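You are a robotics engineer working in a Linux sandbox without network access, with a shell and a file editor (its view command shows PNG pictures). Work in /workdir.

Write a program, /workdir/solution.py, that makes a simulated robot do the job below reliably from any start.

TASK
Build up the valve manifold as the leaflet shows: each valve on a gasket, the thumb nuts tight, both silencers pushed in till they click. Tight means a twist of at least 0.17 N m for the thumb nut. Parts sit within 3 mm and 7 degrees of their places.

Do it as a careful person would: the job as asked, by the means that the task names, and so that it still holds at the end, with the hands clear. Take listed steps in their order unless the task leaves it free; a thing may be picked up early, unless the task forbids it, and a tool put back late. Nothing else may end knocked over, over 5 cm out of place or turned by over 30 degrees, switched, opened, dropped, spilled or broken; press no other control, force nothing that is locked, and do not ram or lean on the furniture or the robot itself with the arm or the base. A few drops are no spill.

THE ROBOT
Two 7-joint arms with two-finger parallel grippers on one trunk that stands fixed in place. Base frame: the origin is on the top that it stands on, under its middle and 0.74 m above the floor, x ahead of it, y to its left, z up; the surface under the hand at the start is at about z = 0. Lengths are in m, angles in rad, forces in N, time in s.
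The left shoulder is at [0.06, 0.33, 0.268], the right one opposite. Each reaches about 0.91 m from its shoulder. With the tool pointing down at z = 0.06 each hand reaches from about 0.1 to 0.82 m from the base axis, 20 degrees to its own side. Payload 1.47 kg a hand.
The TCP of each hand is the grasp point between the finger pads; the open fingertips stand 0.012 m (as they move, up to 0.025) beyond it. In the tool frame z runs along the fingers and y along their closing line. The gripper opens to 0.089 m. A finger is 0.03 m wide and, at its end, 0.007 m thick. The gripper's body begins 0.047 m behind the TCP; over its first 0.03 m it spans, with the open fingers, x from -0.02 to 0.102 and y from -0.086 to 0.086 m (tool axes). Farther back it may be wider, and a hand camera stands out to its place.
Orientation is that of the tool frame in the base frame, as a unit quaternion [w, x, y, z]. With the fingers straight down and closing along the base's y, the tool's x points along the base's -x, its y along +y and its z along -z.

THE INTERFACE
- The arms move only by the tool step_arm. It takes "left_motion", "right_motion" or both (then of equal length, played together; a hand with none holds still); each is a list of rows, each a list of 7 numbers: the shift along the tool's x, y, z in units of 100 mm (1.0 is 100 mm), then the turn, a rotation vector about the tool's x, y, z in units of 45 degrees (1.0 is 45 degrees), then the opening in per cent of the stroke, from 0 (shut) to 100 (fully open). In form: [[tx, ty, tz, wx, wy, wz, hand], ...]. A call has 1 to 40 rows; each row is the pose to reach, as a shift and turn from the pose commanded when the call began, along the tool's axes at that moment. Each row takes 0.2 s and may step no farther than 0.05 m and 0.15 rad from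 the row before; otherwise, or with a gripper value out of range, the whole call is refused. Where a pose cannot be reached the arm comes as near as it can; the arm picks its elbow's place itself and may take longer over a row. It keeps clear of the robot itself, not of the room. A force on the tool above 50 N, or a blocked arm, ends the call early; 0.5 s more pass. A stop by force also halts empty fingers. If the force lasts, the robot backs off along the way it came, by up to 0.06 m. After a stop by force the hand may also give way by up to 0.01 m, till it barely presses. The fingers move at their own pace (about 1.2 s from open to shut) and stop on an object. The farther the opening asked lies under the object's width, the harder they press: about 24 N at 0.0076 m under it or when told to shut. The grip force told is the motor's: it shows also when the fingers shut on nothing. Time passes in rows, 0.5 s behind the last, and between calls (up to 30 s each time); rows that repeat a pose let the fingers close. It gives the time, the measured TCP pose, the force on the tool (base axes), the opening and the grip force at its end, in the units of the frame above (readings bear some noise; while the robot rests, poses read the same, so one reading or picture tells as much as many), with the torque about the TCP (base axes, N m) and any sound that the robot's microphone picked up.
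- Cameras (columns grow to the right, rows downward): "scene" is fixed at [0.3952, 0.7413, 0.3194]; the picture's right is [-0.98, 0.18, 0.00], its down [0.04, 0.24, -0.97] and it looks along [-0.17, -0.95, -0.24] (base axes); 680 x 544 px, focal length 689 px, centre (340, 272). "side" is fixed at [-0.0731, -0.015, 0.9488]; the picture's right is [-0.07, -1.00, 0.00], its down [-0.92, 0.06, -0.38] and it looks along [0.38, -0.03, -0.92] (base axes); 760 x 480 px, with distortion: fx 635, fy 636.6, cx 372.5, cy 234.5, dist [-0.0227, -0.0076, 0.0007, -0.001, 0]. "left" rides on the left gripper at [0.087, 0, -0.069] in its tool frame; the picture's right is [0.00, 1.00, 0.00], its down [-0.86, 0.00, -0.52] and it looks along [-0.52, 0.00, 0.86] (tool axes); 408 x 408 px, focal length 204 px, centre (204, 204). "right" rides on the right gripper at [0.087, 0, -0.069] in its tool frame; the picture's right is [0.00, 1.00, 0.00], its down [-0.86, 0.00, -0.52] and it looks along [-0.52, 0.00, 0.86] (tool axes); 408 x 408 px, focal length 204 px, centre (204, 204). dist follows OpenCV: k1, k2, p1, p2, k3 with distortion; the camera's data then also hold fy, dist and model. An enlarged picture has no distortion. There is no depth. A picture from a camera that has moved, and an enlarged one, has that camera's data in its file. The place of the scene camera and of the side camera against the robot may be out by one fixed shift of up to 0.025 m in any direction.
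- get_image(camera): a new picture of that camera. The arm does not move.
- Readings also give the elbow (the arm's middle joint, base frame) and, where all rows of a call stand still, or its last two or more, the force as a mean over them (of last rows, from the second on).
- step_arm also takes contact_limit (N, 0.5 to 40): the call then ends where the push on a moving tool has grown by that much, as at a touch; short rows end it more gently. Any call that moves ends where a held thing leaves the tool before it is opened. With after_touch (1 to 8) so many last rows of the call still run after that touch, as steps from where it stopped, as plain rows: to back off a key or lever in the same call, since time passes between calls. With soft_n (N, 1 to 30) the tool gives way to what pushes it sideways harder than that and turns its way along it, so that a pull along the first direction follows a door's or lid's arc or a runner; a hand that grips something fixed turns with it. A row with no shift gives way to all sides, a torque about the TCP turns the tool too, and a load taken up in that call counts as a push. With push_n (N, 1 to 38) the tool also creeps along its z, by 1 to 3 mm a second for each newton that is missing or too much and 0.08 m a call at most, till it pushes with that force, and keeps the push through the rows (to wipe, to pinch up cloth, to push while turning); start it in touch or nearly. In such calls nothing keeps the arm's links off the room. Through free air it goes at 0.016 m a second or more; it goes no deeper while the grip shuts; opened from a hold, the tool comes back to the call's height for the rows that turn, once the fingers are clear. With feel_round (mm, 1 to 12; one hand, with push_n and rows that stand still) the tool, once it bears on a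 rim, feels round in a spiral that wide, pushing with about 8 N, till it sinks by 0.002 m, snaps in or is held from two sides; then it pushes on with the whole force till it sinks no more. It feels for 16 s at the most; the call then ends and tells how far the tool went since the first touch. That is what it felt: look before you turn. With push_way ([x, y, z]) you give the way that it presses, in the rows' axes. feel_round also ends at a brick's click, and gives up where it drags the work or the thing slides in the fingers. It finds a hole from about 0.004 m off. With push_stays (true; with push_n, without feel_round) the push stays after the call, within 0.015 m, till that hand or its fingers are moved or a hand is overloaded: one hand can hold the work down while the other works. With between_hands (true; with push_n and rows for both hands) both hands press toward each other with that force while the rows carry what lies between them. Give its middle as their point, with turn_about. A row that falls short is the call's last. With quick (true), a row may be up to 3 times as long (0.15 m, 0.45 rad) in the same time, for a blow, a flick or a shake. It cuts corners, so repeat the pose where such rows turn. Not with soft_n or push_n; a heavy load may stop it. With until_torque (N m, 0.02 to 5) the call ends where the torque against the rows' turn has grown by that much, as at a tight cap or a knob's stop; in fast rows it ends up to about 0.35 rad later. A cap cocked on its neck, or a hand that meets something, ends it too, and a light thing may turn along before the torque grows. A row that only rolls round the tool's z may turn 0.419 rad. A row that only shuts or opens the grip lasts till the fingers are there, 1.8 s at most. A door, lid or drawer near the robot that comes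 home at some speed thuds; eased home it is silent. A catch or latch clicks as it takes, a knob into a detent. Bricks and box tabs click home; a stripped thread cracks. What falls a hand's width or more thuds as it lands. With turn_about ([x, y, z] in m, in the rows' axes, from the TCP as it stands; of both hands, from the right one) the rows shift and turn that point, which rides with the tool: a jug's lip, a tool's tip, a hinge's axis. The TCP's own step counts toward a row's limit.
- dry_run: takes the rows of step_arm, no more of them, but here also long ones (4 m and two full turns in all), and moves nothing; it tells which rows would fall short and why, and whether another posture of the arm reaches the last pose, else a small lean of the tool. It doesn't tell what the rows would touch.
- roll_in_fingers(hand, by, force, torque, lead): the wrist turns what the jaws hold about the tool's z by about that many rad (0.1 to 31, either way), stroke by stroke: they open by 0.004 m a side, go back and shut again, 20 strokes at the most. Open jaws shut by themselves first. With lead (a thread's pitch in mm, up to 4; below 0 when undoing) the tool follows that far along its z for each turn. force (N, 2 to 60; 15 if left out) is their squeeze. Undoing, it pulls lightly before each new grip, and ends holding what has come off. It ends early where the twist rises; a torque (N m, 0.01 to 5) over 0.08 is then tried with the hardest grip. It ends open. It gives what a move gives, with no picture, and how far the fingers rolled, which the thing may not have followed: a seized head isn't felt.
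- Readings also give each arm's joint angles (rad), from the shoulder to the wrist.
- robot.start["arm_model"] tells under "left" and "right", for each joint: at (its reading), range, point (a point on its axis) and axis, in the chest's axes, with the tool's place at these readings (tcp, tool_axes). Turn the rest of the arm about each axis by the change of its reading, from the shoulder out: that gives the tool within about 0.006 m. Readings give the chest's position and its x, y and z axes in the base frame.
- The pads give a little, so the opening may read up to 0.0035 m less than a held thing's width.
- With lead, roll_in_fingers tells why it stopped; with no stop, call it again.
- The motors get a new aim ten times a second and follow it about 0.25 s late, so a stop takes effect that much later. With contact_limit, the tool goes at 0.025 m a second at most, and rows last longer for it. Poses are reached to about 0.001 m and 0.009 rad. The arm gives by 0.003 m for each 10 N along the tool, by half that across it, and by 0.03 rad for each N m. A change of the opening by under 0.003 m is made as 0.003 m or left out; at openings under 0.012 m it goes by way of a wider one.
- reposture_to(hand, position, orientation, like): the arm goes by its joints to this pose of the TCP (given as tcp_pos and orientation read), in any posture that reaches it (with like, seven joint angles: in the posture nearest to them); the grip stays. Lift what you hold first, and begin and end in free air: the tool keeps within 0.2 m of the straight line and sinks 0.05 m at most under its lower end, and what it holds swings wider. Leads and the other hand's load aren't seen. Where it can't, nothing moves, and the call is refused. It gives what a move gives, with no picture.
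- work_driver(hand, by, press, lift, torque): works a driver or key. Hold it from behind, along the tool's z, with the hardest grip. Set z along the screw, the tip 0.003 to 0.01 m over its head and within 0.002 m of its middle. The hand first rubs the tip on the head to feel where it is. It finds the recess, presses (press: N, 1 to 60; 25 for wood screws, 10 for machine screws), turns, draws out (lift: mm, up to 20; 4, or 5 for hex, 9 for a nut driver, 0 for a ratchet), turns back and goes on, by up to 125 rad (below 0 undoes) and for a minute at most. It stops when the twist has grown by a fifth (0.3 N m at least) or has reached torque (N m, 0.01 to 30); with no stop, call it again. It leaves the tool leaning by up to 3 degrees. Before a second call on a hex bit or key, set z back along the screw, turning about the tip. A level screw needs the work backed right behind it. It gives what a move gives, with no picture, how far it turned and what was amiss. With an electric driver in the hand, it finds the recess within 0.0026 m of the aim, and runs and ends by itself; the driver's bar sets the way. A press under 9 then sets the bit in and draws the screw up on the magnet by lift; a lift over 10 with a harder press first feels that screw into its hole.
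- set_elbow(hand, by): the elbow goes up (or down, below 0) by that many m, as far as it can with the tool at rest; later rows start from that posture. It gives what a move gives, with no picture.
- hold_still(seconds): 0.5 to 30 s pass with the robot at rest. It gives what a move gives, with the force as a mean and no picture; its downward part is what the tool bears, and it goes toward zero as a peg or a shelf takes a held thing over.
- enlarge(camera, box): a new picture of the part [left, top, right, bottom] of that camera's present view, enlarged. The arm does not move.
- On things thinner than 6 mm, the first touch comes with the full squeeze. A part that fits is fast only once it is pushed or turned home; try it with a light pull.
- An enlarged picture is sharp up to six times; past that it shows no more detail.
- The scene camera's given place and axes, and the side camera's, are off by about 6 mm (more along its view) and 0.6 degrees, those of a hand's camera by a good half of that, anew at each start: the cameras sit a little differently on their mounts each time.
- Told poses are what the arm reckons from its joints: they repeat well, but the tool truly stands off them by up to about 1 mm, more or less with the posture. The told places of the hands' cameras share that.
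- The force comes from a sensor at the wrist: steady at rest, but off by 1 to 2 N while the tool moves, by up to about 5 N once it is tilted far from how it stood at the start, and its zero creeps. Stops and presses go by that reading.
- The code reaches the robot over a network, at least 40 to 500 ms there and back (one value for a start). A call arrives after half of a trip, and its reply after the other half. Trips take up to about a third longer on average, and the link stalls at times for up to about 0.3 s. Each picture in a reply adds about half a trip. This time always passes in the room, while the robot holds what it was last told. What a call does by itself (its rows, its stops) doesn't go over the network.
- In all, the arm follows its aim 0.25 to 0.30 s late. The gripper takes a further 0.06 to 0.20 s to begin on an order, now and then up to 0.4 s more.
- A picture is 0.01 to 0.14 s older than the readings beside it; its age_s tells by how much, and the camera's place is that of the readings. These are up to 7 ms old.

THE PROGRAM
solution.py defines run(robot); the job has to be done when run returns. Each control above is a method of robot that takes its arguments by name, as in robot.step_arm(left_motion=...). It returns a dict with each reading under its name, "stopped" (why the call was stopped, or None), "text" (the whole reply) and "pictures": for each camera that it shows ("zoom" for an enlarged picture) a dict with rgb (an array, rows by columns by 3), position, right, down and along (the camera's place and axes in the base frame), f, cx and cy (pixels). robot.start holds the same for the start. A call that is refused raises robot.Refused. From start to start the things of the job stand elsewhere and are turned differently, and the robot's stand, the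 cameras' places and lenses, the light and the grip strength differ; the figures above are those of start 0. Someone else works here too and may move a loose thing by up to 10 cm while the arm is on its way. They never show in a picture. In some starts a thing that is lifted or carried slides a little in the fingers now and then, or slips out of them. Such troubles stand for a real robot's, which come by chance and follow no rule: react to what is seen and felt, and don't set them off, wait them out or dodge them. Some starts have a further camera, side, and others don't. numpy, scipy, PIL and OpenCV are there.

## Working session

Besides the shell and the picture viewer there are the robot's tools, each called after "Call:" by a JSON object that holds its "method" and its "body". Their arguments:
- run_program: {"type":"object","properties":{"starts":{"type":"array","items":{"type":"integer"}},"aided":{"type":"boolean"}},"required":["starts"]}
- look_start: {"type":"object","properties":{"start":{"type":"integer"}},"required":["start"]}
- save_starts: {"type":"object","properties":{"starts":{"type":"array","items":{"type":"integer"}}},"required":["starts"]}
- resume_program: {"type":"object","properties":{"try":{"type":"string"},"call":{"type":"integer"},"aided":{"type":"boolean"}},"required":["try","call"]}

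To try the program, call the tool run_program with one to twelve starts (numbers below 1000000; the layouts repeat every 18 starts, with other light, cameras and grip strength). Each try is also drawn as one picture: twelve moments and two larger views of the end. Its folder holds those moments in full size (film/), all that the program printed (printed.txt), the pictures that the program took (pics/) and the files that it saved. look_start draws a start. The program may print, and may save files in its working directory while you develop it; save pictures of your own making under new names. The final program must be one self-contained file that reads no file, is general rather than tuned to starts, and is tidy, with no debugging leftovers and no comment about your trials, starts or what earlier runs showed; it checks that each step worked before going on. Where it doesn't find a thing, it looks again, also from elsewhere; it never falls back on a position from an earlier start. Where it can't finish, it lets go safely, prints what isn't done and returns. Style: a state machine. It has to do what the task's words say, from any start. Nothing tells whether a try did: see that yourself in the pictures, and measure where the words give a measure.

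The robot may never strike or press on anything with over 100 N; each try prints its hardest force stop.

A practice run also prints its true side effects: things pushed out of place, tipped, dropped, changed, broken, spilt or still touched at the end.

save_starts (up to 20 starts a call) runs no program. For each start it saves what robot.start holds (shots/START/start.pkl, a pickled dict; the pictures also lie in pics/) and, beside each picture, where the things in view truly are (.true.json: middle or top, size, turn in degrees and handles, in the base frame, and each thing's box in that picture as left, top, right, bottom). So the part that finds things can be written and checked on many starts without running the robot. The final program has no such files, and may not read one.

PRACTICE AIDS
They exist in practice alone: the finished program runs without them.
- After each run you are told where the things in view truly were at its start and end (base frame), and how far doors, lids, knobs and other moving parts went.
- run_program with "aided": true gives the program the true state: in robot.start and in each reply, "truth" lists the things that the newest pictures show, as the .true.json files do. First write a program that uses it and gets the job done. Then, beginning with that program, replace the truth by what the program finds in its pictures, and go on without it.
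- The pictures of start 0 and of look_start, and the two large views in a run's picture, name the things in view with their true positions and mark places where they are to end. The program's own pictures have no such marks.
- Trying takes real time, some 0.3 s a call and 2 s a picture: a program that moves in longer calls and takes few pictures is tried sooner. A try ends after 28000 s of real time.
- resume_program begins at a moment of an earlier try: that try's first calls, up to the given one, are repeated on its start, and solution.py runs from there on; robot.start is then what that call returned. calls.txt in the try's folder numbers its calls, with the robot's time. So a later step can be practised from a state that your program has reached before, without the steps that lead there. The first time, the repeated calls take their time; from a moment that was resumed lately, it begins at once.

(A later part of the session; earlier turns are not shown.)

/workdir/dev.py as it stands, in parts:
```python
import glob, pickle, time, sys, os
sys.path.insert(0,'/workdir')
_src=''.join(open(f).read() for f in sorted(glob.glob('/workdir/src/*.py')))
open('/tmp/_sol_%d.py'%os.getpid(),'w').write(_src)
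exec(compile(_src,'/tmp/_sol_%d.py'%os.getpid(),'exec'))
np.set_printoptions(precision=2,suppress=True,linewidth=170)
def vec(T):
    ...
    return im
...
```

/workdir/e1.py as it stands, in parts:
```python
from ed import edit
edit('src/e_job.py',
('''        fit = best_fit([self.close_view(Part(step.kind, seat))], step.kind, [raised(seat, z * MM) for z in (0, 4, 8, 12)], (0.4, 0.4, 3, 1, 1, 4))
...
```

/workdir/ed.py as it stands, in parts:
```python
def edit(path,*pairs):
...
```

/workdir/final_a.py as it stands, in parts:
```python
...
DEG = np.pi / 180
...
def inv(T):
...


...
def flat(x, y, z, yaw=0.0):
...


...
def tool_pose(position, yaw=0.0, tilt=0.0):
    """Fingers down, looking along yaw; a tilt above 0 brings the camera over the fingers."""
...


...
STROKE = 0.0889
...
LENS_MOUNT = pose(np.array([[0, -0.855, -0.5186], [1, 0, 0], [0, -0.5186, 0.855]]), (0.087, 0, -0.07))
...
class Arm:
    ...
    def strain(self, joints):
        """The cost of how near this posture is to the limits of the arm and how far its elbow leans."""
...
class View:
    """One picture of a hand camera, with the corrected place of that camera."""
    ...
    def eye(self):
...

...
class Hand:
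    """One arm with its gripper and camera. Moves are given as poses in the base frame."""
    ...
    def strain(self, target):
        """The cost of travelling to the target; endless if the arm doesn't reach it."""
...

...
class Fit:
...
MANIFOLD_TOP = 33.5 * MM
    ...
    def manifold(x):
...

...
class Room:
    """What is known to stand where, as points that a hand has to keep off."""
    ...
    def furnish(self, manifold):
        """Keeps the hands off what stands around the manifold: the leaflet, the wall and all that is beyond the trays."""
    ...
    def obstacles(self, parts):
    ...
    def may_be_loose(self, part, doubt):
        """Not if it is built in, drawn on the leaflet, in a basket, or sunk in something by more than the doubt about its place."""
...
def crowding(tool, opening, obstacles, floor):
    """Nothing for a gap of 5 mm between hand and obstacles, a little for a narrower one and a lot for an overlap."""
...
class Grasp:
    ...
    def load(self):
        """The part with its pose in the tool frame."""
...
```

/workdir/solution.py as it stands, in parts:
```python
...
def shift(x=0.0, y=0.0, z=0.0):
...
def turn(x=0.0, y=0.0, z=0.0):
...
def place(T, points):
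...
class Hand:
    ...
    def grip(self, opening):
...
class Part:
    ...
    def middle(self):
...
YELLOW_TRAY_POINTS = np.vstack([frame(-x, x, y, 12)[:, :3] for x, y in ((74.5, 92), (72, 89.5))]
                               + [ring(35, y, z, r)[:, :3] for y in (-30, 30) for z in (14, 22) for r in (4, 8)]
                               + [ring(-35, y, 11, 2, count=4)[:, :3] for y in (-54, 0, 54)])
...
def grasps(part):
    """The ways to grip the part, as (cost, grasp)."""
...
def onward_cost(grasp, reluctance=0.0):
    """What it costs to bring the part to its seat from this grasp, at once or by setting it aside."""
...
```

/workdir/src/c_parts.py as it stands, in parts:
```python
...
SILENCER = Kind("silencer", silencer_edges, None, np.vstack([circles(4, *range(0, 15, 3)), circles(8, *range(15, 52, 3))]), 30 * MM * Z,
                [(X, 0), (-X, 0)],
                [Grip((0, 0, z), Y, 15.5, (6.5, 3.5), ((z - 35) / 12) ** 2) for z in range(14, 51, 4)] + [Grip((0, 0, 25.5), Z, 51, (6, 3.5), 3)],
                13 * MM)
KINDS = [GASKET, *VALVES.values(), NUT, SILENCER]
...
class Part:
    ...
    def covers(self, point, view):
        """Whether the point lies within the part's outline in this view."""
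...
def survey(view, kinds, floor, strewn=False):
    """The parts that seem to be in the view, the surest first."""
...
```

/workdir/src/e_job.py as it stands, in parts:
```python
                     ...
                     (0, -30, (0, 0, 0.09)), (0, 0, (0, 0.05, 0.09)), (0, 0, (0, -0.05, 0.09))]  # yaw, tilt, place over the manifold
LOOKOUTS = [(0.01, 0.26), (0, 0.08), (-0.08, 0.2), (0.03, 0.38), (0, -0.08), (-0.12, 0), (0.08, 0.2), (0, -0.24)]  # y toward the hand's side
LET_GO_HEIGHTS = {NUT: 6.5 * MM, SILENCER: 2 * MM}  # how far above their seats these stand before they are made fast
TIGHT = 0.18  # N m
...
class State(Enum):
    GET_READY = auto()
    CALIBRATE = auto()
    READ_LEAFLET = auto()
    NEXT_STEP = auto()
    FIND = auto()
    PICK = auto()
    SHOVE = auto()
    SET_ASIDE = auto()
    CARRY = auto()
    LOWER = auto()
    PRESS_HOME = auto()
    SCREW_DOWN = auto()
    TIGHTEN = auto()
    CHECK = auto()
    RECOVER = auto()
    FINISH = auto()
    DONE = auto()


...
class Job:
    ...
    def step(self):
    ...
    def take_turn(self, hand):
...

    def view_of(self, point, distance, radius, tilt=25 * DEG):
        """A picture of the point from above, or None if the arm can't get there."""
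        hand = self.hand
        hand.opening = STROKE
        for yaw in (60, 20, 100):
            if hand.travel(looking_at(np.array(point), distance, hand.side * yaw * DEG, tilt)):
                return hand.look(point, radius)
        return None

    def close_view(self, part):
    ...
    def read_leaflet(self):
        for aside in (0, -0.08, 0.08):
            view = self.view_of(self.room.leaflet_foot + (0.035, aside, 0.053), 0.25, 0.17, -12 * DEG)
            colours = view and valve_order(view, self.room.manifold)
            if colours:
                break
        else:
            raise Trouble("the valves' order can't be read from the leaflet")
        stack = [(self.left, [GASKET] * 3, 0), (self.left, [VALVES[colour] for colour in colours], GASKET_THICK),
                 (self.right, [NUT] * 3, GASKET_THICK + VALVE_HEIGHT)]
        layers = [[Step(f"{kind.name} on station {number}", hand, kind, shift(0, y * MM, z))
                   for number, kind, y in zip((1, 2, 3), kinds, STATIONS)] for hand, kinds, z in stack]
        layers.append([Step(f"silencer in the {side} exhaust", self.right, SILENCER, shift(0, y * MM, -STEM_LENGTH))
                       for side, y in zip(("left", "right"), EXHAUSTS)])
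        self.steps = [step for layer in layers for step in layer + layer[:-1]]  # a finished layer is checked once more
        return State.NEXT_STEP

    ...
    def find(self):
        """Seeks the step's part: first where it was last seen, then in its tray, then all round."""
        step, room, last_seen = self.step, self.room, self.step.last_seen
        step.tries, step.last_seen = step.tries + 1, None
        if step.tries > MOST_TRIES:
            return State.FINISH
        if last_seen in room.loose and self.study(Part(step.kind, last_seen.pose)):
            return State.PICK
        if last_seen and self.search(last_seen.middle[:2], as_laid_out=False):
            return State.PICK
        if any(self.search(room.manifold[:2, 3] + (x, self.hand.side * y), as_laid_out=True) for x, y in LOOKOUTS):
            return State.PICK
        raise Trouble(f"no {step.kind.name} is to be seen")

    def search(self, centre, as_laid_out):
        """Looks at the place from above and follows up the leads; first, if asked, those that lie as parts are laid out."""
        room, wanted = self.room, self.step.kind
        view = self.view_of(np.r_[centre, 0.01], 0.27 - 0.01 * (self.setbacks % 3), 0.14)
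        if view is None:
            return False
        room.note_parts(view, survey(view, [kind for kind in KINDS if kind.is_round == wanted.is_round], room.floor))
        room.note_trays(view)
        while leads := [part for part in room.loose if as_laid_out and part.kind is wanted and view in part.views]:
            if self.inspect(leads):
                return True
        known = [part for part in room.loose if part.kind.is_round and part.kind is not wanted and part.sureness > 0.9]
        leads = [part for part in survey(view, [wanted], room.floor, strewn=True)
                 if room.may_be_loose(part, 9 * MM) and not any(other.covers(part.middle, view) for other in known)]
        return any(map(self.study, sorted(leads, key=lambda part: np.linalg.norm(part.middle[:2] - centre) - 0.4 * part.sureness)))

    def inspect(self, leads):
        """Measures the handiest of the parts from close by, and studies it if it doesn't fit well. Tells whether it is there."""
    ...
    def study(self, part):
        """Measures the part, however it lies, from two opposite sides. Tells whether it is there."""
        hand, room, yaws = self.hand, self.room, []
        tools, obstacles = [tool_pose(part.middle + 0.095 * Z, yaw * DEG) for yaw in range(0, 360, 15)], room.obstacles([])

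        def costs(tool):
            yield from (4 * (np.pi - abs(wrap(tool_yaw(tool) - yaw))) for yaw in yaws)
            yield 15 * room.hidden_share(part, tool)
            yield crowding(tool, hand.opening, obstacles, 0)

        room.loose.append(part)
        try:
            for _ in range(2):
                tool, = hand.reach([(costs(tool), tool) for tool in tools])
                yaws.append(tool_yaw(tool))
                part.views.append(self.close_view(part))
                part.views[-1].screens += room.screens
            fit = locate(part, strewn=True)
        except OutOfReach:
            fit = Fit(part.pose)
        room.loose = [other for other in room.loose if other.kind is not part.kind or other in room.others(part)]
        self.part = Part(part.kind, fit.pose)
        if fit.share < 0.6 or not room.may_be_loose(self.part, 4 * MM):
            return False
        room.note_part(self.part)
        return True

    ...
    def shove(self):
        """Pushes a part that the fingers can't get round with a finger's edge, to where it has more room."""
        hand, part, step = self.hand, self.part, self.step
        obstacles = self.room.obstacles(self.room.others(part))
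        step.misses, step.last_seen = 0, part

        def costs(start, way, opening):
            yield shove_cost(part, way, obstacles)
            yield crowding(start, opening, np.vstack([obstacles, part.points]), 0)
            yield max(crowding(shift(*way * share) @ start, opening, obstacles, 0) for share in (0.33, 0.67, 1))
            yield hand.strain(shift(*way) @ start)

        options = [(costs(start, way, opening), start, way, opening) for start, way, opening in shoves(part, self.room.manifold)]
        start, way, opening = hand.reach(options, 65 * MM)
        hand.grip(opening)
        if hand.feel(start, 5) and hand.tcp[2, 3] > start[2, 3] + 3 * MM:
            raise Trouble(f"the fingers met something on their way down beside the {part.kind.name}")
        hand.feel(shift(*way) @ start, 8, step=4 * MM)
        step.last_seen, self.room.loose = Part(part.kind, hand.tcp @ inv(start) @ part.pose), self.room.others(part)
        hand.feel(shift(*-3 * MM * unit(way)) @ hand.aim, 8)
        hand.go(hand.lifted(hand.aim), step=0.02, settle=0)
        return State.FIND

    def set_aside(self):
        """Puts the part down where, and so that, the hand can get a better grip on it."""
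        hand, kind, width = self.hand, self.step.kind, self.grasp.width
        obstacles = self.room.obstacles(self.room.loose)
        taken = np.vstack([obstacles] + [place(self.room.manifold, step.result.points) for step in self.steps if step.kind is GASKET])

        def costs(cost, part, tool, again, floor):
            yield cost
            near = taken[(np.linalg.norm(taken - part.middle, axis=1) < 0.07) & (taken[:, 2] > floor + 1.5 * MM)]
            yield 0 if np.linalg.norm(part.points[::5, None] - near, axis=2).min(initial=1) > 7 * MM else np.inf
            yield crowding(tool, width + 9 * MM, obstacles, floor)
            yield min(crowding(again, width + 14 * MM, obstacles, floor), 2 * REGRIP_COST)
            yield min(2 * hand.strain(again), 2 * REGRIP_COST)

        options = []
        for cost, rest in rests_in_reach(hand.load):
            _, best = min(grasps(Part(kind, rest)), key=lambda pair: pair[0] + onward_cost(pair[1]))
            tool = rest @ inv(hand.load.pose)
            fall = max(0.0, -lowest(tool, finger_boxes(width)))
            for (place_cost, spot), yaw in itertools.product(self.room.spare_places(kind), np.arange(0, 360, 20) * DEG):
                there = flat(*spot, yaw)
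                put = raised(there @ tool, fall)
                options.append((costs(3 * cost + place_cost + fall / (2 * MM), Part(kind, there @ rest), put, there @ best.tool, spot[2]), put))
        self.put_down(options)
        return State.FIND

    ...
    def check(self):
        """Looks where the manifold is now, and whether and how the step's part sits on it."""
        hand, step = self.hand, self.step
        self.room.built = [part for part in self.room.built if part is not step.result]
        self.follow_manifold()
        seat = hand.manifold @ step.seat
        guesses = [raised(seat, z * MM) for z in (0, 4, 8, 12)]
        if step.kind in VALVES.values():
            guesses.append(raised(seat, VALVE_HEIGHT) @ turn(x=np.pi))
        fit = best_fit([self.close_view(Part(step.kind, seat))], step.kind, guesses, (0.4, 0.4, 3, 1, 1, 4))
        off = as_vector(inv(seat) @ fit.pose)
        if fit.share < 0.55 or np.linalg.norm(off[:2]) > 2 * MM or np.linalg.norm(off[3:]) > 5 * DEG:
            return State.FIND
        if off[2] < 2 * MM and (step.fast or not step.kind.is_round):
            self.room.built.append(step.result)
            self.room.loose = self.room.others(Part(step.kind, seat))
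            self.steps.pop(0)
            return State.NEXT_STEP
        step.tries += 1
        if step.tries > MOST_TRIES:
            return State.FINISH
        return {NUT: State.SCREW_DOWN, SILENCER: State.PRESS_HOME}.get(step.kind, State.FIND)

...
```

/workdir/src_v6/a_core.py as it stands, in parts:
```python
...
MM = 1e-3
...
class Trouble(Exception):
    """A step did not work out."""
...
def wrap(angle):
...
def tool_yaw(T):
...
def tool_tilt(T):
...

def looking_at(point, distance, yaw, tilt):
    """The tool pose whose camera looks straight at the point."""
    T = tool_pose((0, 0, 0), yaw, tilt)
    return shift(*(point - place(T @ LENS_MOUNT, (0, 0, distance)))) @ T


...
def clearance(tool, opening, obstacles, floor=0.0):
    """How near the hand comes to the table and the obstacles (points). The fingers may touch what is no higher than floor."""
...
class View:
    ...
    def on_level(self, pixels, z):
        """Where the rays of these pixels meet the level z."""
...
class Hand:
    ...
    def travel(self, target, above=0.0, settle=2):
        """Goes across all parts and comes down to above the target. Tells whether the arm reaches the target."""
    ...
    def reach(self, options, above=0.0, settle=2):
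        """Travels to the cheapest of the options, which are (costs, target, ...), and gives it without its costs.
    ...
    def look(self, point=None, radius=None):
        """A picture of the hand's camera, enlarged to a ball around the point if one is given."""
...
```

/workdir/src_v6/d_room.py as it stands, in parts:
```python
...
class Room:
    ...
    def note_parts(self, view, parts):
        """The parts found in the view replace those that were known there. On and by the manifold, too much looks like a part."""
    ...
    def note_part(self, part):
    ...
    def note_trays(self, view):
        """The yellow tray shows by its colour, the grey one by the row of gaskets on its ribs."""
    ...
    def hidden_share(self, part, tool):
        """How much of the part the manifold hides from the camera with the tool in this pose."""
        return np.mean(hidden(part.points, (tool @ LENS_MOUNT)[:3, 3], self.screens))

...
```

```bash
cd /workdir && python3 - <<'E'
import glob,json,re,cv2,numpy as np
fs=sorted(glob.glob('runs/046_start149/pics/*_zoom.png'),key=lambda f:int(re.findall(r'(\d+)_zoom',f)[0]))
print(json.load(open(fs[100].replace('.png','.json'))))
P=np.array([0.116,-0.226,0.008])
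for f in fs:
    n=int(re.findall(r'(\d+)_zoom',f)[0])
    if not 900<n<1400: continue
    j=json.load(open(f.replace('.png','.json')))
    pos=np.array(j['position']); d=P-pos
    z=d@j['along']; u=j['cx']+j['f']*(d@j['right'])/z; v=j['cy']+j['f']*(d@j['down'])/z
    al=np.array(j['along']); c=np.array(j['right'])*(204-j['cx'])/j['f']+np.array(j['down'])*(204-j['cy'])/j['f']+al
    g=pos+c*(0.01-pos[2])/c[2]
    print(n,np.round(pos,2),'centre',np.round(g[:2],3),'f',round(j['f']),'sil px',round(u),round(v))
E
ls runs/046_start149/film
```

```text
{'position': [0.2813, -0.2635, 0.2683], 'right': [0.8655, 0.5009, -0.003], 'down': [0.4982, -0.8603, 0.1083], 'along': [0.0516, -0.0952, -0.9941], 'f': 375.4, 'cx': 209.5, 'cy': 209.5, 'age_s': 0.103}
910 [ 0.28 -0.26  0.18] centre [ 0.293 -0.295] f 672 sil px 1042 706
915 [0.3  0.25 0.09] centre [ 0.294 -0.153] f 683 sil px -51 223
924 [0.23 0.03 0.23] centre [0.305 0.005] f 298 sil px -269 0
925 [0.23 0.03 0.23] centre [0.31  0.127] f 833 sil px -1575 -270
936 [0.23 0.03 0.23] centre [0.305 0.004] f 300 sil px -275 -6
937 [0.23 0.03 0.23] centre [0.309 0.126] f 850 sil px -1612 -290
942 [ 0.3  -0.23  0.28] centre [ 0.308 -0.25 ] f 389 sil px -27 29
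947 [ 0.38 -0.12  0.17] centre [ 0.315 -0.192] f 969 sil px -289 666
969 [ 0.37 -0.26  0.18] centre [ 0.291 -0.28 ] f 992 sil px -153 713
974 [ 0.21 -0.32  0.18] centre [ 0.288 -0.289] f 969 sil px 1263 -616
984 [ 0.28 -0.26  0.18] centre [ 0.293 -0.295] f 672 sil px 1044 697
996 [0.23 0.03 0.23] centre [0.305 0.006] f 298 sil px -272 -3
997 [0.23 0.03 0.23] centre [ 0.31 -0.12] f 1016 sil px -938 -647
1002 [ 0.31 -0.1   0.27] centre [ 0.317 -0.118] f 375 sil px -124 192
1008 [0.38 0.02 0.25] centre [ 0.295 -0.064] f 947 sil px 181 722
1013 [ 0.25 -0.09  0.25] centre [ 0.353 -0.03 ] f 947 sil px -261 -2123
1018 [ 0.43 -0.08  0.2 ] centre [ 0.341 -0.056] f 969 sil px 928 704
1023 [ 0.26 -0.06  0.2 ] centre [ 0.35  -0.063] f 969 sil px -1559 -2078
1028 [ 0.3  -0.23  0.27] centre [ 0.308 -0.249] f 375 sil px -28 30
1033 [ 0.42 -0.09  0.2 ] centre [ 0.335 -0.13 ] f 969 sil px 132 821
1038 [ 0.27 -0.17  0.2 ] centre [ 0.348 -0.13 ] f 969 sil px 560 -2443
1043 [ 0.38 -0.12  0.18] centre [ 0.298 -0.119] f 947 sil px 557 739
1048 [ 0.21 -0.12  0.19] centre [ 0.3   -0.125] f 969 sil px -748 -1319
1054 [ 0.29 -0.05  0.27] centre [ 0.298 -0.07 ] f 375 sil px -128 266
1059 [ 0.4  -0.    0.25] centre [ 0.286 -0.061] f 947 sil px 348 697
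1064 [ 0.24 -0.09  0.25] centre [ 0.355 -0.03 ] f 947 sil px -242 -2056
1069 [0.38 0.06 0.25] centre [ 0.296 -0.014] f 947 sil px 266 777
1074 [ 0.25 -0.04  0.25] centre [0.353 0.018] f 947 sil px -681 -2527
1079 [0.28 0.09 0.22] centre [ 0.255 -0.009] f 969 sil px -5 801
1084 [ 0.24 -0.08  0.22] centre [0.269 0.018] f 969 sil px 1094 -2507
1090 [0.18 0.02 0.19] centre [ 0.264 -0.009] f 947 sil px -1296 -267
1095 [ 0.28 -0.09  0.19] centre [ 0.264 -0.001] f 947 sil px 1935 -1185
1100 [0.17 0.05 0.18] centre [0.256 0.025] f 969 sil px -1546 -195
1105 [ 0.28 -0.05  0.18] centre [0.262 0.026] f 969 sil px 2628 -2007
1110 [ 0.21 -0.17  0.27] centre [ 0.219 -0.19 ] f 375 sil px 49 175
1122 [0.3  0.02 0.22] centre [ 0.243 -0.067] f 969 sil px 124 720
1127 [ 0.21 -0.13  0.22] centre [ 0.266 -0.044] f 947 sil px 518 -1580
1132 [ 0.37 -0.12  0.19] centre [ 0.279 -0.114] f 947 sil px 576 686
1138 [ 0.19 -0.12  0.19] centre [ 0.286 -0.121] f 947 sil px -651 -1019
1143 [ 0.32 -0.35  0.27] centre [ 0.327 -0.369] f 375 sil px 27 -159
1148 [ 0.41 -0.41  0.2 ] centre [ 0.315 -0.405] f 969 sil px -346 752
1153 [ 0.23 -0.41  0.2 ] centre [ 0.326 -0.412] f 969 sil px 1940 -1606
1158 [ 0.38 -0.48  0.2 ] centre [ 0.388 -0.387] f 969 sil px 1101 680
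1163 [ 0.38 -0.31  0.2 ] centre [ 0.381 -0.398] f 969 sil px -1909 -1050
1168 [ 0.4  -0.48  0.19] centre [ 0.404 -0.39 ] f 926 sil px 1138 673
1173 [ 0.4  -0.31  0.19] centre [ 0.398 -0.399] f 947 sil px -2148 -1095
1178 [0.29 0.11 0.27] centre [0.298 0.09 ] f 375 sil px -217 446
1184 [0.36 0.14 0.26] centre [0.298 0.04 ] f 969 sil px 157 841
1189 [ 0.3  -0.02  0.26] centre [0.332 0.098] f 969 sil px 1581 -3569
1194 [ 0.26 -0.07  0.19] centre [0.266 0.018] f 947 sil px 2012 -2478
1199 [0.26 0.1  0.19] centre [0.259 0.01 ] f 947 sil px -205 810
1204 [0.32 0.11 0.25] centre [ 0.288 -0.013] f 926 sil px -47 718
1209 [ 0.28 -0.06  0.25] centre [0.315 0.056] f 926 sil px 1223 -2335
1214 [0.17 0.03 0.27] centre [0.178 0.01 ] f 375 sil px -27 436
1219 [0.3  0.09 0.22] centre [ 0.241 -0.003] f 947 sil px 217 794
1224 [ 0.19 -0.05  0.22] centre [0.267 0.02 ] f 969 sil px -518 -2439
1229 [0.28 0.04 0.2 ] centre [ 0.248 -0.044] f 947 sil px -28 761
1234 [ 0.23 -0.12  0.2 ] centre [ 0.258 -0.034] f 947 sil px 1041 -1740
1240 [0.26 0.14 0.2 ] centre [0.254 0.044] f 969 sil px -169 871
1245 [ 0.26 -0.04  0.2 ] centre [0.261 0.057] f 969 sil px 2299 -3553
1250 [0.26 0.15 0.19] centre [0.254 0.057] f 926 sil px -155 866
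1255 [ 0.26 -0.02  0.19] centre [0.261 0.07 ] f 926 sil px 2634 -4353
1260 [ 0.37 -0.17  0.27] centre [ 0.379 -0.19 ] f 375 sil px -163 53
1265 [ 0.39 -0.16  0.18] centre [ 0.318 -0.113] f 969 sil px 961 600
1270 [ 0.23 -0.11  0.18] centre [ 0.313 -0.118] f 947 sil px -969 -1696
1275 [ 0.42 -0.07  0.2 ] centre [ 0.342 -0.116] f 969 sil px 161 842
1280 [ 0.27 -0.16  0.2 ] centre [ 0.356 -0.115] f 969 sil px 478 -2862
1285 [ 0.41 -0.02  0.19] centre [ 0.342 -0.084] f 947 sil px 37 850
1290 [ 0.33 -0.17  0.19] centre [ 0.352 -0.08 ] f 926 sil px 1959 -1483
1296 [0.29 0.27 0.27] centre [0.298 0.25 ] f 375 sil px -296 609
1301 [0.3  0.35 0.2 ] centre [0.269 0.26 ] f 992 sil px 169 1164
1306 [0.25 0.18 0.2 ] centre [0.278 0.269] f 992 sil px -256 8550
1311 [0.26 0.3  0.2 ] centre [0.237 0.218] f 947 sil px 208 1084
1316 [0.22 0.14 0.2 ] centre [0.247 0.227] f 969 sil px 92 12182
1321 [0.38 0.22 0.2 ] centre [0.337 0.146] f 969 sil px 202 1081
1326 [0.32 0.07 0.2 ] centre [0.345 0.153] f 969 sil px -11392 37057
1338 [0.23 0.03 0.23] centre [0.306 0.006] f 300 sil px -276 -2
1339 [0.23 0.03 0.23] centre [ 0.311 -0.121] f 1016 sil px -941 -639
1344 [ 0.3  -0.23  0.26] centre [ 0.308 -0.25 ] f 362 sil px -30 27
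1349 [ 0.37 -0.12  0.18] centre [ 0.286 -0.119] f 926 sil px 566 704
1354 [ 0.2  -0.12  0.18] centre [ 0.286 -0.125] f 947 sil px -686 -1109
1360 [ 0.29 -0.05  0.26] centre [ 0.299 -0.07 ] f 362 sil px -131 266
1365 [0.38 0.01 0.27] centre [ 0.283 -0.077] f 947 sil px 176 670
1370 [ 0.24 -0.09  0.27] centre [ 0.357 -0.031] f 947 sil px -164 -1799
1375 [0.26 0.09 0.21] centre [ 0.258 -0.017] f 947 sil px -190 726
1380 [ 0.26 -0.09  0.21] centre [0.265 0.016] f 947 sil px 1534 -1767
1385 [ 0.39 -0.04  0.23] centre [ 0.315 -0.11 ] f 947 sil px 55 733
1390 [ 0.27 -0.16  0.23] centre [ 0.346 -0.088] f 969 sil px 779 -1901
1395 [0.38 0.07 0.25] centre [ 0.296 -0.014] f 926 sil px 262 761
00_0s.png
01_161s.png
02_397s.png
03_927s.png
04_1417s.png
05_2389s.png
06_2936s.png
07_4009s.png
08_4937s.png
09_6732s.png
10_7857s.png
11_8852s.png
```

```bash
cd /workdir && python3 - <<'E'
import cv2,numpy as np
ns=[942,947,969,974,984,997,1002,1028,1110]
ims=[]
for n in ns:
    im=cv2.imread(f'runs/046_start149/pics/{n}_zoom.png'); im=cv2.resize(im,(408,408)); cv2.putText(im,str(n),(5,20),0,0.7,(0,0,255),2); ims.append(im)
cv2.imwrite('/tmp/m149.png',np.vstack([np.hstack(ims[i:i+3]) for i in (0,3,6)]))
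E
```

```text
(no output)
```

View /tmp/m149.png

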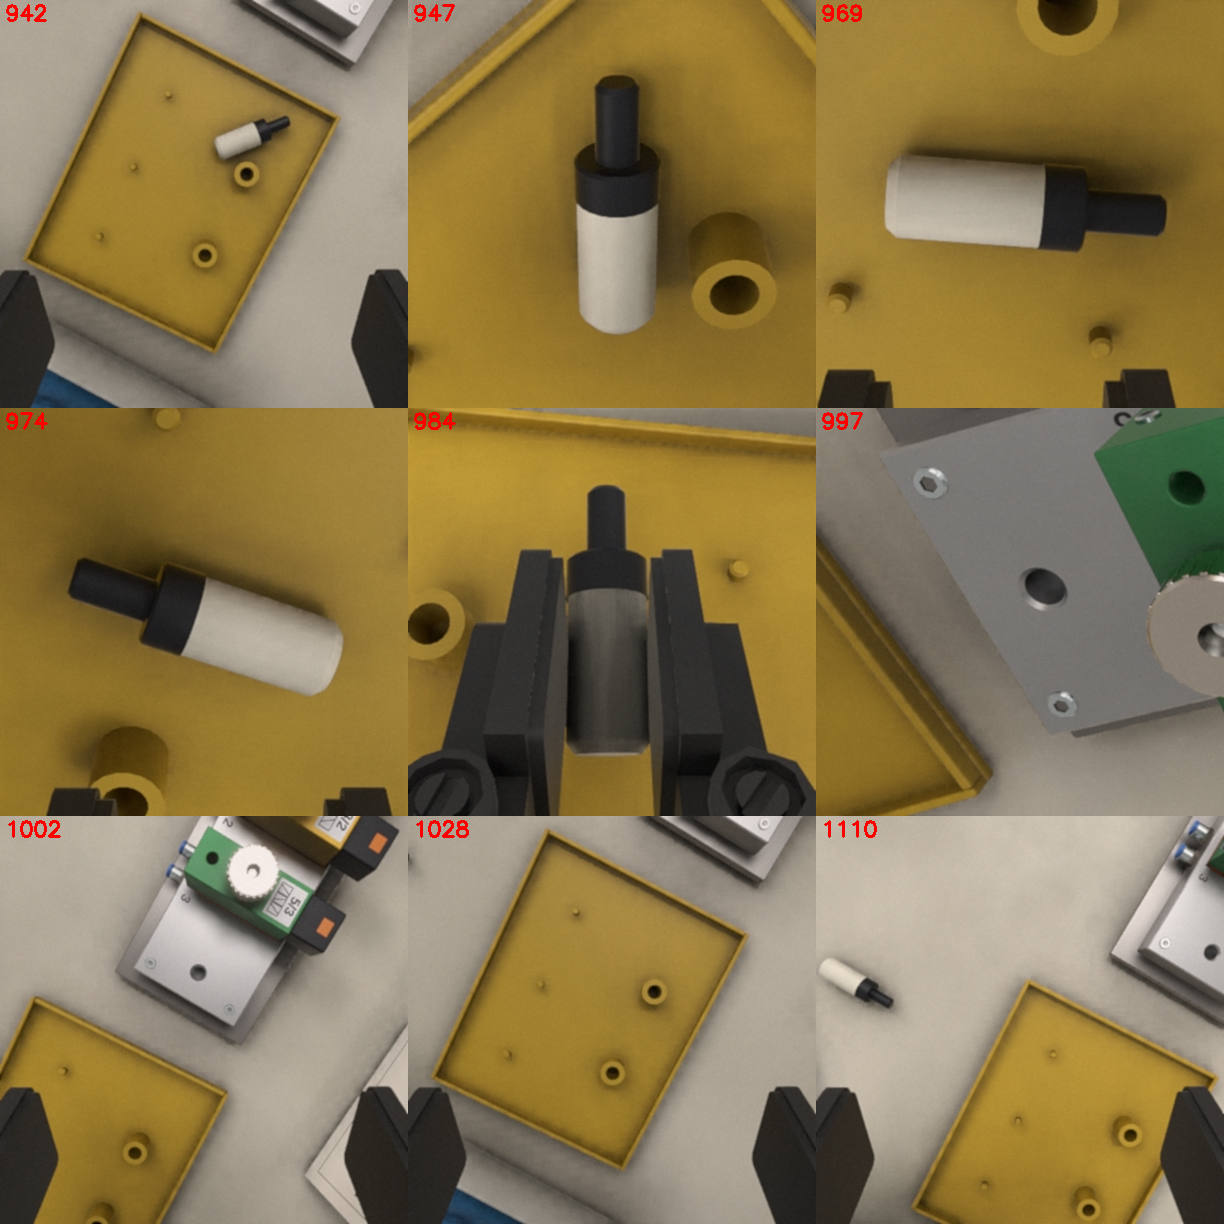

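```bash
cd /workdir && ls shots | head -30 | tr '\n' ' '; cat > t_149.py <<'E'
from dev import *
import json
st=pickle.load(open(sorted(glob.glob('shots/*/start.pkl'))[0],'rb'))
readings={k:v for k,v in st.items() if k!='pictures'}
room=Room(); hands=[Hand(None,n,readings,room) for n in('left','right')]
room.furnish(flat(0.303,0.01,MANIFOLD_TOP))
j=json.load(open('runs/046_start149/pics/1110_zoom.json')); j['rgb']=cv2.imread('runs/046_start149/pics/1110_zoom.png')[...,::-1]
v=View(j,np.eye(4),np.eye(4),STROKE); v.screens=[(v.camera@inv(LENS_MOUNT),b) for _,b in v.screens]
for strewn in(False,True):
    for p in survey(v,[SILENCER],room.floor,strewn): print(strewn,p.middle*1e3,round(p.sureness,2),room.may_be_loose(p,0.009))
P=np.array([0.116,-0.226,0.008])
obst=room.obstacles([])
for h in hands:
    print(h.name)
    for yaw in range(0,360,15):
        T=tool_pose(P+0.095*Z,yaw*DEG); print(yaw,round(h.strain(T),1),round(crowding(T,STROKE,obst,0),1),end=' | ')
    print()
E
python3 t_149.py
```

```text
0 1 10 11 12 13 14 15 16 17 2 3 4 5 6 7 8 9 False [ 106.61 -224.68   10.73] 0.96 True
False [254.58 -29.66  13.1 ] 0.74 True
False [251.64 -70.73  34.76] 0.64 True
True [ 106.57 -224.68   10.54] 0.96 True
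True [250.02 -55.77  55.16] 0.83 True
left
0 0.3 inf | 15 0.2 inf | 30 0.2 inf | 45 0.1 inf | 60 0.1 inf | 75 0.1 inf | 90 0.0 inf | 105 0.0 inf | 120 0.1 inf | 135 0.1 inf | 150 0.2 inf | 165 0.2 inf | 180 0.2 inf | 195 0.3 inf | 210 0.3 inf | 225 0.4 inf | 240 0.4 inf | 255 0.5 inf | 270 1.3 inf | 285 1.2 inf | 300 0.5 inf | 315 0.4 inf | 330 0.4 inf | 345 0.3 inf | 
right
0 inf inf | 15 inf inf | 30 inf inf | 45 inf inf | 60 inf inf | 75 inf inf | 90 inf inf | 105 inf inf | 120 inf inf | 135 inf inf | 150 inf inf | 165 inf inf | 180 inf inf | 195 inf inf | 210 inf inf | 225 inf inf | 240 inf inf | 255 inf inf | 270 inf inf | 285 inf inf | 300 inf inf | 315 inf inf | 330 inf inf | 345 inf inf | 
```

View /workdir/start0/pics/000_side.png

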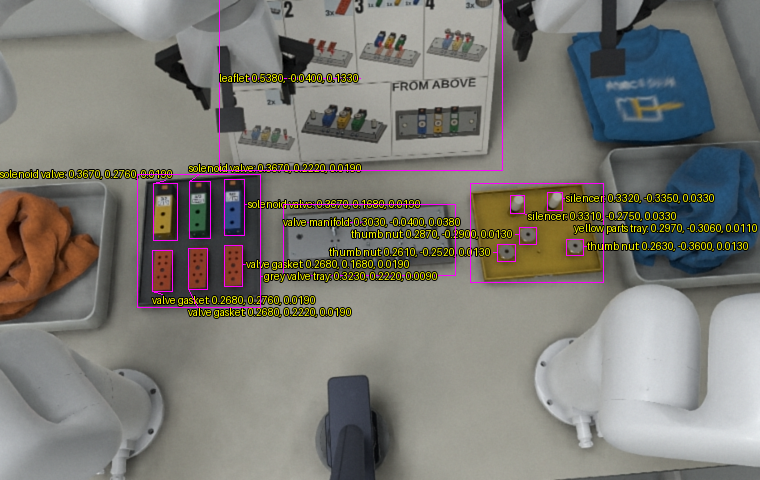

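View /workdir/runs/046_start149/film/05_2389s.png

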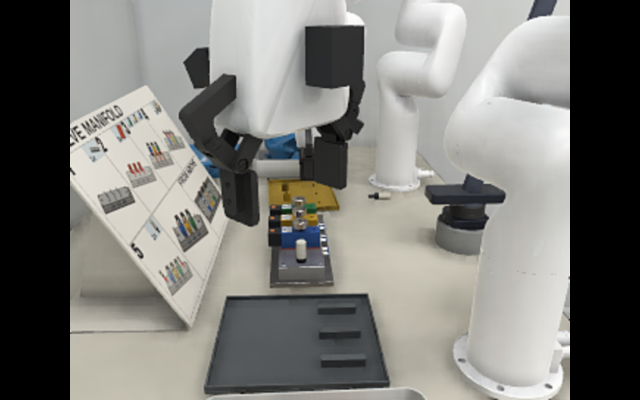

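```bash
cd /workdir && cp -r src src_v7 && cp solution.py final_b.py && cat > t_map.py <<'E'
from dev import *
import json
st=pickle.load(open(sorted(glob.glob('shots/*/start.pkl'))[0],'rb'))
readings={k:v for k,v in st.items() if k!='pictures'}
room=Room(); hands=[Hand(None,n,readings,room) for n in('left','right')]
room.furnish(flat(0.303,0.01,MANIFOLD_TOP))
room.trays['yellow']=place(flat(0.3,-0.252,0),YELLOW_TRAY_POINTS)
obst=room.obstacles([])
def cheapest(hand,options):
    queue=[(0.0,n,itertools.chain(c,map(hand.strain,o[:1])),o) for n,(c,*o) in enumerate(options)]
    while queue and queue[0][0]<np.inf:
        t,n,c,o=heapq.heappop(queue); k=next(c,None)
        if k is None: return t,o
        heapq.heappush(queue,(t+k,n,c,o))
    return np.inf,None
def grasp_cost(hand,part):
    near=obst[np.linalg.norm(obst[:,:2]-part.middle[:2],axis=1)<0.35]
    def costs(cost,g):
        yield cost
        yield onward_cost(g)
        yield crowding(g.tool,g.opening,np.vstack([near,g.part.points]),0)
    return cheapest(hand,[(costs(c,g),g.tool,g) for c,g in grasps(part) if g.gap>0.004 and g.depth>0.005 and g.grip.point[2] in(22,34,46,25.5)])
def lying(x,y,yaw): return Part(SILENCER,flat(x,y,0.008,yaw)@turn(y=np.pi/2)@shift(z=-0.03))
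if __name__=='__main__':
    hand=hands[int(sys.argv[1])]
    ys=np.arange(-0.44,0.05,0.04)
    print(hand.name,'   ',' '.join(f'{y:5.2f}' for y in ys))
    for x in np.arange(0.22,-0.01,-0.03):
        row=[]
        for y in ys:
            if min(np.hypot(x-0.06,y+0.33),np.hypot(x-0.02,y))<0.075: row.append('  ## '); continue
            row.append(' '+''.join('g' if grasp_cost(hand,lying(x,y,a*DEG))[0]<np.inf else '.' for a in(0,45,90,135)))
        print(f'{x:5.2f}    ',' '.join(row),flush=True)
E
(timeout 560 python3 t_map.py 0 > /tmp/map0.txt & timeout 560 python3 t_map.py 1 > /tmp/map1.txt; wait); cat /tmp/map0.txt /tmp/map1.txt
```

```text
left     -0.44 -0.40 -0.36 -0.32 -0.28 -0.24 -0.20 -0.16 -0.12 -0.08 -0.04 -0.00  0.04
 0.22      ..g.  ggg.  gggg  gggg  gggg  gggg  gggg  gggg  gggg  gggg  gggg  gggg  gggg
 0.19      ..g.  .gg.  .ggg  gggg  gggg  gggg  gggg  gggg  gggg  gggg  gggg  gggg  gggg
 0.16      ....  ....  .g..  gggg  gggg  gggg  gggg  gggg  gggg  gggg  gggg  gggg  gggg
 0.13      ....  ....  ....   ##   gg.g  gggg  gggg  gggg  gggg  gggg  gggg  gggg  gggg
 0.10      ....  ....   ##    ##    ##   gggg  gggg  gggg  gggg  gggg  gggg  ggg.  gggg
 0.07      ....   ##    ##    ##    ##   .ggg  gggg  gggg  gggg  gg.g   ##    ##    ## 
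 0.04      ....   ##    ##    ##    ##   .ggg  gggg  gggg  gggg  ...g   ##    ##    ## 
 0.01      ....  ....   ##    ##    ##   gggg  gggg  gggg  gggg  ....   ##    ##    ## 
right     -0.44 -0.40 -0.36 -0.32 -0.28 -0.24 -0.20 -0.16 -0.12 -0.08 -0.04 -0.00  0.04
 0.22      ....  ggg.  gggg  gggg  gggg  gggg  gggg  gggg  gggg  gggg  gggg  gggg  gggg
 0.19      ....  ....  .ggg  ggg.  gggg  gggg  gggg  gggg  gggg  gggg  gggg  gggg  gggg
 0.16      ....  ....  ....  ....  ggg.  gggg  gggg  gggg  gggg  gggg  gggg  gggg  gggg
 0.13      .g..  ....  ....   ##   ....  gg..  gggg  gggg  gggg  gggg  gggg  gggg  gggg
 0.10      .g.g  ....   ##    ##    ##   ....  gggg  gggg  gggg  gggg  gggg  ggg.  gggg
 0.07      ....   ##    ##    ##    ##   ....  gg..  gggg  g.g.  g...   ##    ##    ## 
 0.04      g...   ##    ##    ##    ##   ....  gg.g  g.g.  g.g.  ....   ##    ##    ## 
 0.01      ggg.  ....   ##    ##    ##   ....  gggg  g.g.  gg..  ....   ##    ##    ## 
```

```bash
cd /workdir && cat ed.py && python3 - <<'E'
from ed import edit
edit('src/e_job.py',
('''LOOKOUTS = [(0.01, 0.26), (0, 0.08), (-0.08, 0.2), (0.03, 0.38), (0, -0.08), (-0.12, 0), (0.08, 0.2), (0, -0.24)]  # y toward the hand's side
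''','''LOOKOUTS = [(0.01, 0.26), (0, 0.08), (-0.08, 0.2), (0.03, 0.38), (0, -0.08), (-0.12, 0), (0.08, 0.2), (0, -0.24),
            (-0.2, 0.15), (-0.13, 0.36), (-0.2, -0.12), (-0.1, -0.26)]  # from the manifold, y toward the hand's side
'''),
('''    SHOVE = auto()
''','''    SHOVE = auto()
    CHANGE_HANDS = auto()
'''),
('''    def view_of(self, point, distance, radius, tilt=25 * DEG):
        """A picture of the point from above, or None if the arm can't get there."""
        hand = self.hand
        hand.opening = STROKE
        for yaw in (60, 20, 100):
            if hand.travel(looking_at(np.array(point), distance, hand.side * yaw * DEG, tilt)):
                return hand.look(point, radius)
        return None
''','''    def view_of(self, point, distance, radius, tilts=(25, 55)):
        """A picture of the point from above, or None if the arm can't get there."""
        hand = self.hand
        hand.opening = STROKE
        for tilt, yaw in itertools.product(tilts, (60, 20, 100, -20, -60)):
            tool = looking_at(np.array(point), distance, hand.side * yaw * DEG, tilt * DEG)
            if clearance(tool, STROKE, self.room.fixed) > 0 and hand.travel(tool):
                return hand.look(point, radius)
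        return None
'''),
('0.25, 0.17, -12 * DEG)','0.25, 0.17, tilts=[-12])'),
('''        if last_seen and self.search(last_seen.middle[:2], as_laid_out=False):
            return State.PICK
        if any(self.search(room.manifold[:2, 3] + (x, self.hand.side * y), as_laid_out=True) for x, y in LOOKOUTS):
            return State.PICK
        raise Trouble(f"no {step.kind.name} is to be seen")

    def search(self, centre, as_laid_out):
        """Looks at the place from above and follows up the leads; first, if asked, those that lie as parts are laid out."""
        room, wanted = self.room, self.step.kind
        view = self.view_of(np.r_[centre, 0.01], 0.27 - 0.01 * (self.setbacks % 3), 0.14)
        if view is None:
            return False
        room.note_parts(view, survey(view, [kind for kind in KINDS if kind.is_round == wanted.is_round], room.floor))
        room.note_trays(view)
        while leads := [part for part in room.loose if as_laid_out and part.kind is wanted and view in part.views]:
            if self.inspect(leads):
                return True
        known = [part for part in room.loose if part.kind.is_round and part.kind is not wanted and part.sureness > 0.9]
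        leads = [part for part in survey(view, [wanted], room.floor, strewn=True)
                 if room.may_be_loose(part, 9 * MM) and not any(other.covers(part.middle, view) for other in known)]
        return any(map(self.study, sorted(leads, key=lambda part: np.linalg.norm(part.middle[:2] - centre) - 0.4 * part.sureness)))
''','''        if last_seen and any(map(self.study, self.leads(self.overview(last_seen.middle[:2])))):
            return State.PICK
        doubtful = []
        for x, y in LOOKOUTS:
            view = self.overview(room.manifold[:2, 3] + (x, step.hand.side * y))
            while laid_out := [part for part in room.loose if part.kind is step.kind and view in part.views]:
                if self.inspect(laid_out):
                    return State.PICK
            for lead in self.leads(view):
                if lead.sureness < 0.87:
                    doubtful.append(lead)
                elif self.study(lead):
                    return State.PICK
        if any(map(self.study, sorted(doubtful, key=lambda lead: -lead.sureness))):
            return State.PICK
        raise Trouble(f"no {step.kind.name} is to be seen")

    def overview(self, centre):
        """Looks at the place from above and notes the trays there and the parts that lie as they are laid out. Gives the view or None."""
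        room = self.room
        view = self.view_of(np.r_[centre, 0.01], 0.27 - 0.01 * (self.setbacks % 3), 0.14)
        if view:
            room.note_parts(view, survey(view, [kind for kind in KINDS if kind.is_round == self.step.kind.is_round], room.floor))
            room.note_trays(view)
        return view

    def leads(self, view):
        """What in the view may be the step's part, however it has fallen; what is sure and near the middle first."""
        if view is None:
            return []
        room, wanted, centre = self.room, self.step.kind, view.on_level(np.full(2, len(view.rgb) / 2), 0.01)
        known = [part for part in room.loose if part.kind.is_round and part.kind is not wanted and part.sureness > 0.9]
        leads = [part for part in survey(view, [wanted], room.floor, strewn=True)
                 if room.may_be_loose(part, 9 * MM) and not any(other.covers(part.middle, view) for other in known)]
        return sorted(leads, key=lambda part: np.linalg.norm((part.middle - centre)[:2]) - 0.4 * part.sureness)
'''),
('''        hand, room, yaws = self.hand, self.room, []
        tools, obstacles = [tool_pose(part.middle + 0.095 * Z, yaw * DEG) for yaw in range(0, 360, 15)], room.obstacles([])

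        def costs(tool):
            yield from (4 * (np.pi - abs(wrap(tool_yaw(tool) - yaw))) for yaw in yaws)
            yield 15 * room.hidden_share(part, tool)
''','''        hand, room, eyes, obstacles = self.hand, self.room, [], self.room.obstacles([])
        tools = [shift(*part.middle) @ tool_pose((0, 0, 0), yaw * DEG, tilt * DEG) @ shift(z=-0.095)
                 for tilt in (0, 50, 70) for yaw in range(0, 360, 15)]

        def costs(tool):
            yield abs(tool_tilt(tool)) / (8 * DEG)
            yield from (100 * max(0.0, 0.174 - np.linalg.norm(eye_of(tool) - eye)) for eye in eyes)
            yield 15 * room.hidden_share(part, tool)
'''),
('''                yaws.append(tool_yaw(tool))
''','''                eyes.append(eye_of(tool))
'''),
('''        start, way, opening = hand.reach(options, 65 * MM)
        hand.grip(opening)
''','''        try:
            start, way, opening = hand.reach(options, 65 * MM)
        except OutOfReach:
            return State.CHANGE_HANDS
        hand.grip(opening)
'''),
('''    def set_aside(self):
''','''    def change_hands(self):
        """Leaves a part that this hand can't get at, as by the foot of its own arm, to the other hand."""
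        self.take_turn(self.left if self.hand is self.right else self.right)
        self.room.note_part(self.part)
        return State.FIND

    def set_aside(self):
'''),
('''        hand, step = self.hand, self.step
        self.room.built = [part''','''        hand, step = self.step.hand, self.step
        self.take_turn(hand)
        self.room.built = [part'''),
)
edit('src/a_core.py',
('''def looking_at(''','''def eye_of(tool):
    return (tool @ LENS_MOUNT)[:3, 3]


def looking_at('''))
edit('src/d_room.py',('(tool @ LENS_MOUNT)[:3, 3], self.screens','eye_of(tool), self.screens'))
E
cat > t_map2.py <<'E'
from t_map import *
def study_poses(hand,part):
    eyes=[]; out=[]
    tools=[shift(*part.middle) @ tool_pose((0, 0, 0), yaw * DEG, tilt * DEG) @ shift(z=-0.095) for tilt in (0, 50, 70) for yaw in range(0, 360, 15)]
    def costs(tool):
        yield abs(tool_tilt(tool)) / (8 * DEG)
        yield from (100 * max(0.0, 0.174 - np.linalg.norm(eye_of(tool) - eye)) for eye in eyes)
        yield 15 * room.hidden_share(part, tool)
        yield crowding(tool, STROKE, obst, 0)
    for _ in range(2):
        c,o=cheapest(hand,[(costs(t),t) for t in tools])
        if o is None: return ' ... '
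        eyes.append(eye_of(o[0])); out.append(round(tool_tilt(o[0])/DEG/10))
    return f'{out[0]}{out[1]}:{np.linalg.norm(eyes[0]-eyes[1])*100:02.0f}'
hand=hands[1]
ys=np.arange(-0.44,0.05,0.04)
print(hand.name,'   ',' '.join(f'{y:5.2f}' for y in ys))
for x in np.arange(0.22,-0.01,-0.03):
    print(f'{x:5.2f}    ',' '.join('  ## ' if min(np.hypot(x-0.06,y+0.33),np.hypot(x-0.02,y))<0.075 else study_poses(hand,lying(x,y,0)) for y in ys),flush=True)
E
timeout 500 python3 t_map2.py
```

```text
def edit(path,*pairs):
    s=open(path).read()
    for a,b in pairs:
        assert s.count(a)==1,(s.count(a),a)
        s=s.replace(a,b)
    open(path,'w').write(s)
right     -0.44 -0.40 -0.36 -0.32 -0.28 -0.24 -0.20 -0.16 -0.12 -0.08 -0.04 -0.00  0.04
 0.22     57:08 55:04 55:07 55:10 55:11 55:12 00:17 00:17 00:17 00:17 00:17 00:17 00:17
 0.19     57:19 55:00 55:05 55:07 55:11 55:12 55:13 00:17 00:17 00:17 00:17 00:17 00:17
 0.16     57:06 57:20 57:20 55:02 55:00 55:11 55:12 55:12 00:17 00:15 00:05 05:10 05:11
 0.13     57:06 57:20 57:06   ##  77:00 57:16 57:20 55:10 55:09 07:17 57:18 55:12 55:11
 0.10     57:06 57:08   ##    ##    ##  55:14 55:14 55:09 55:09 55:09 55:09 57:16 55:11
 0.07     57:07   ##    ##    ##    ##  57:19 55:14 55:14 57:19 55:04   ##    ##    ## 
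 0.04     57:10   ##    ##    ##    ##  55:14 55:14 55:14 57:20 57:19   ##    ##    ## 
 0.01     55:12 57:15   ##    ##    ##  55:14 57:19 55:14 57:19 57:18   ##    ##    ## 
```

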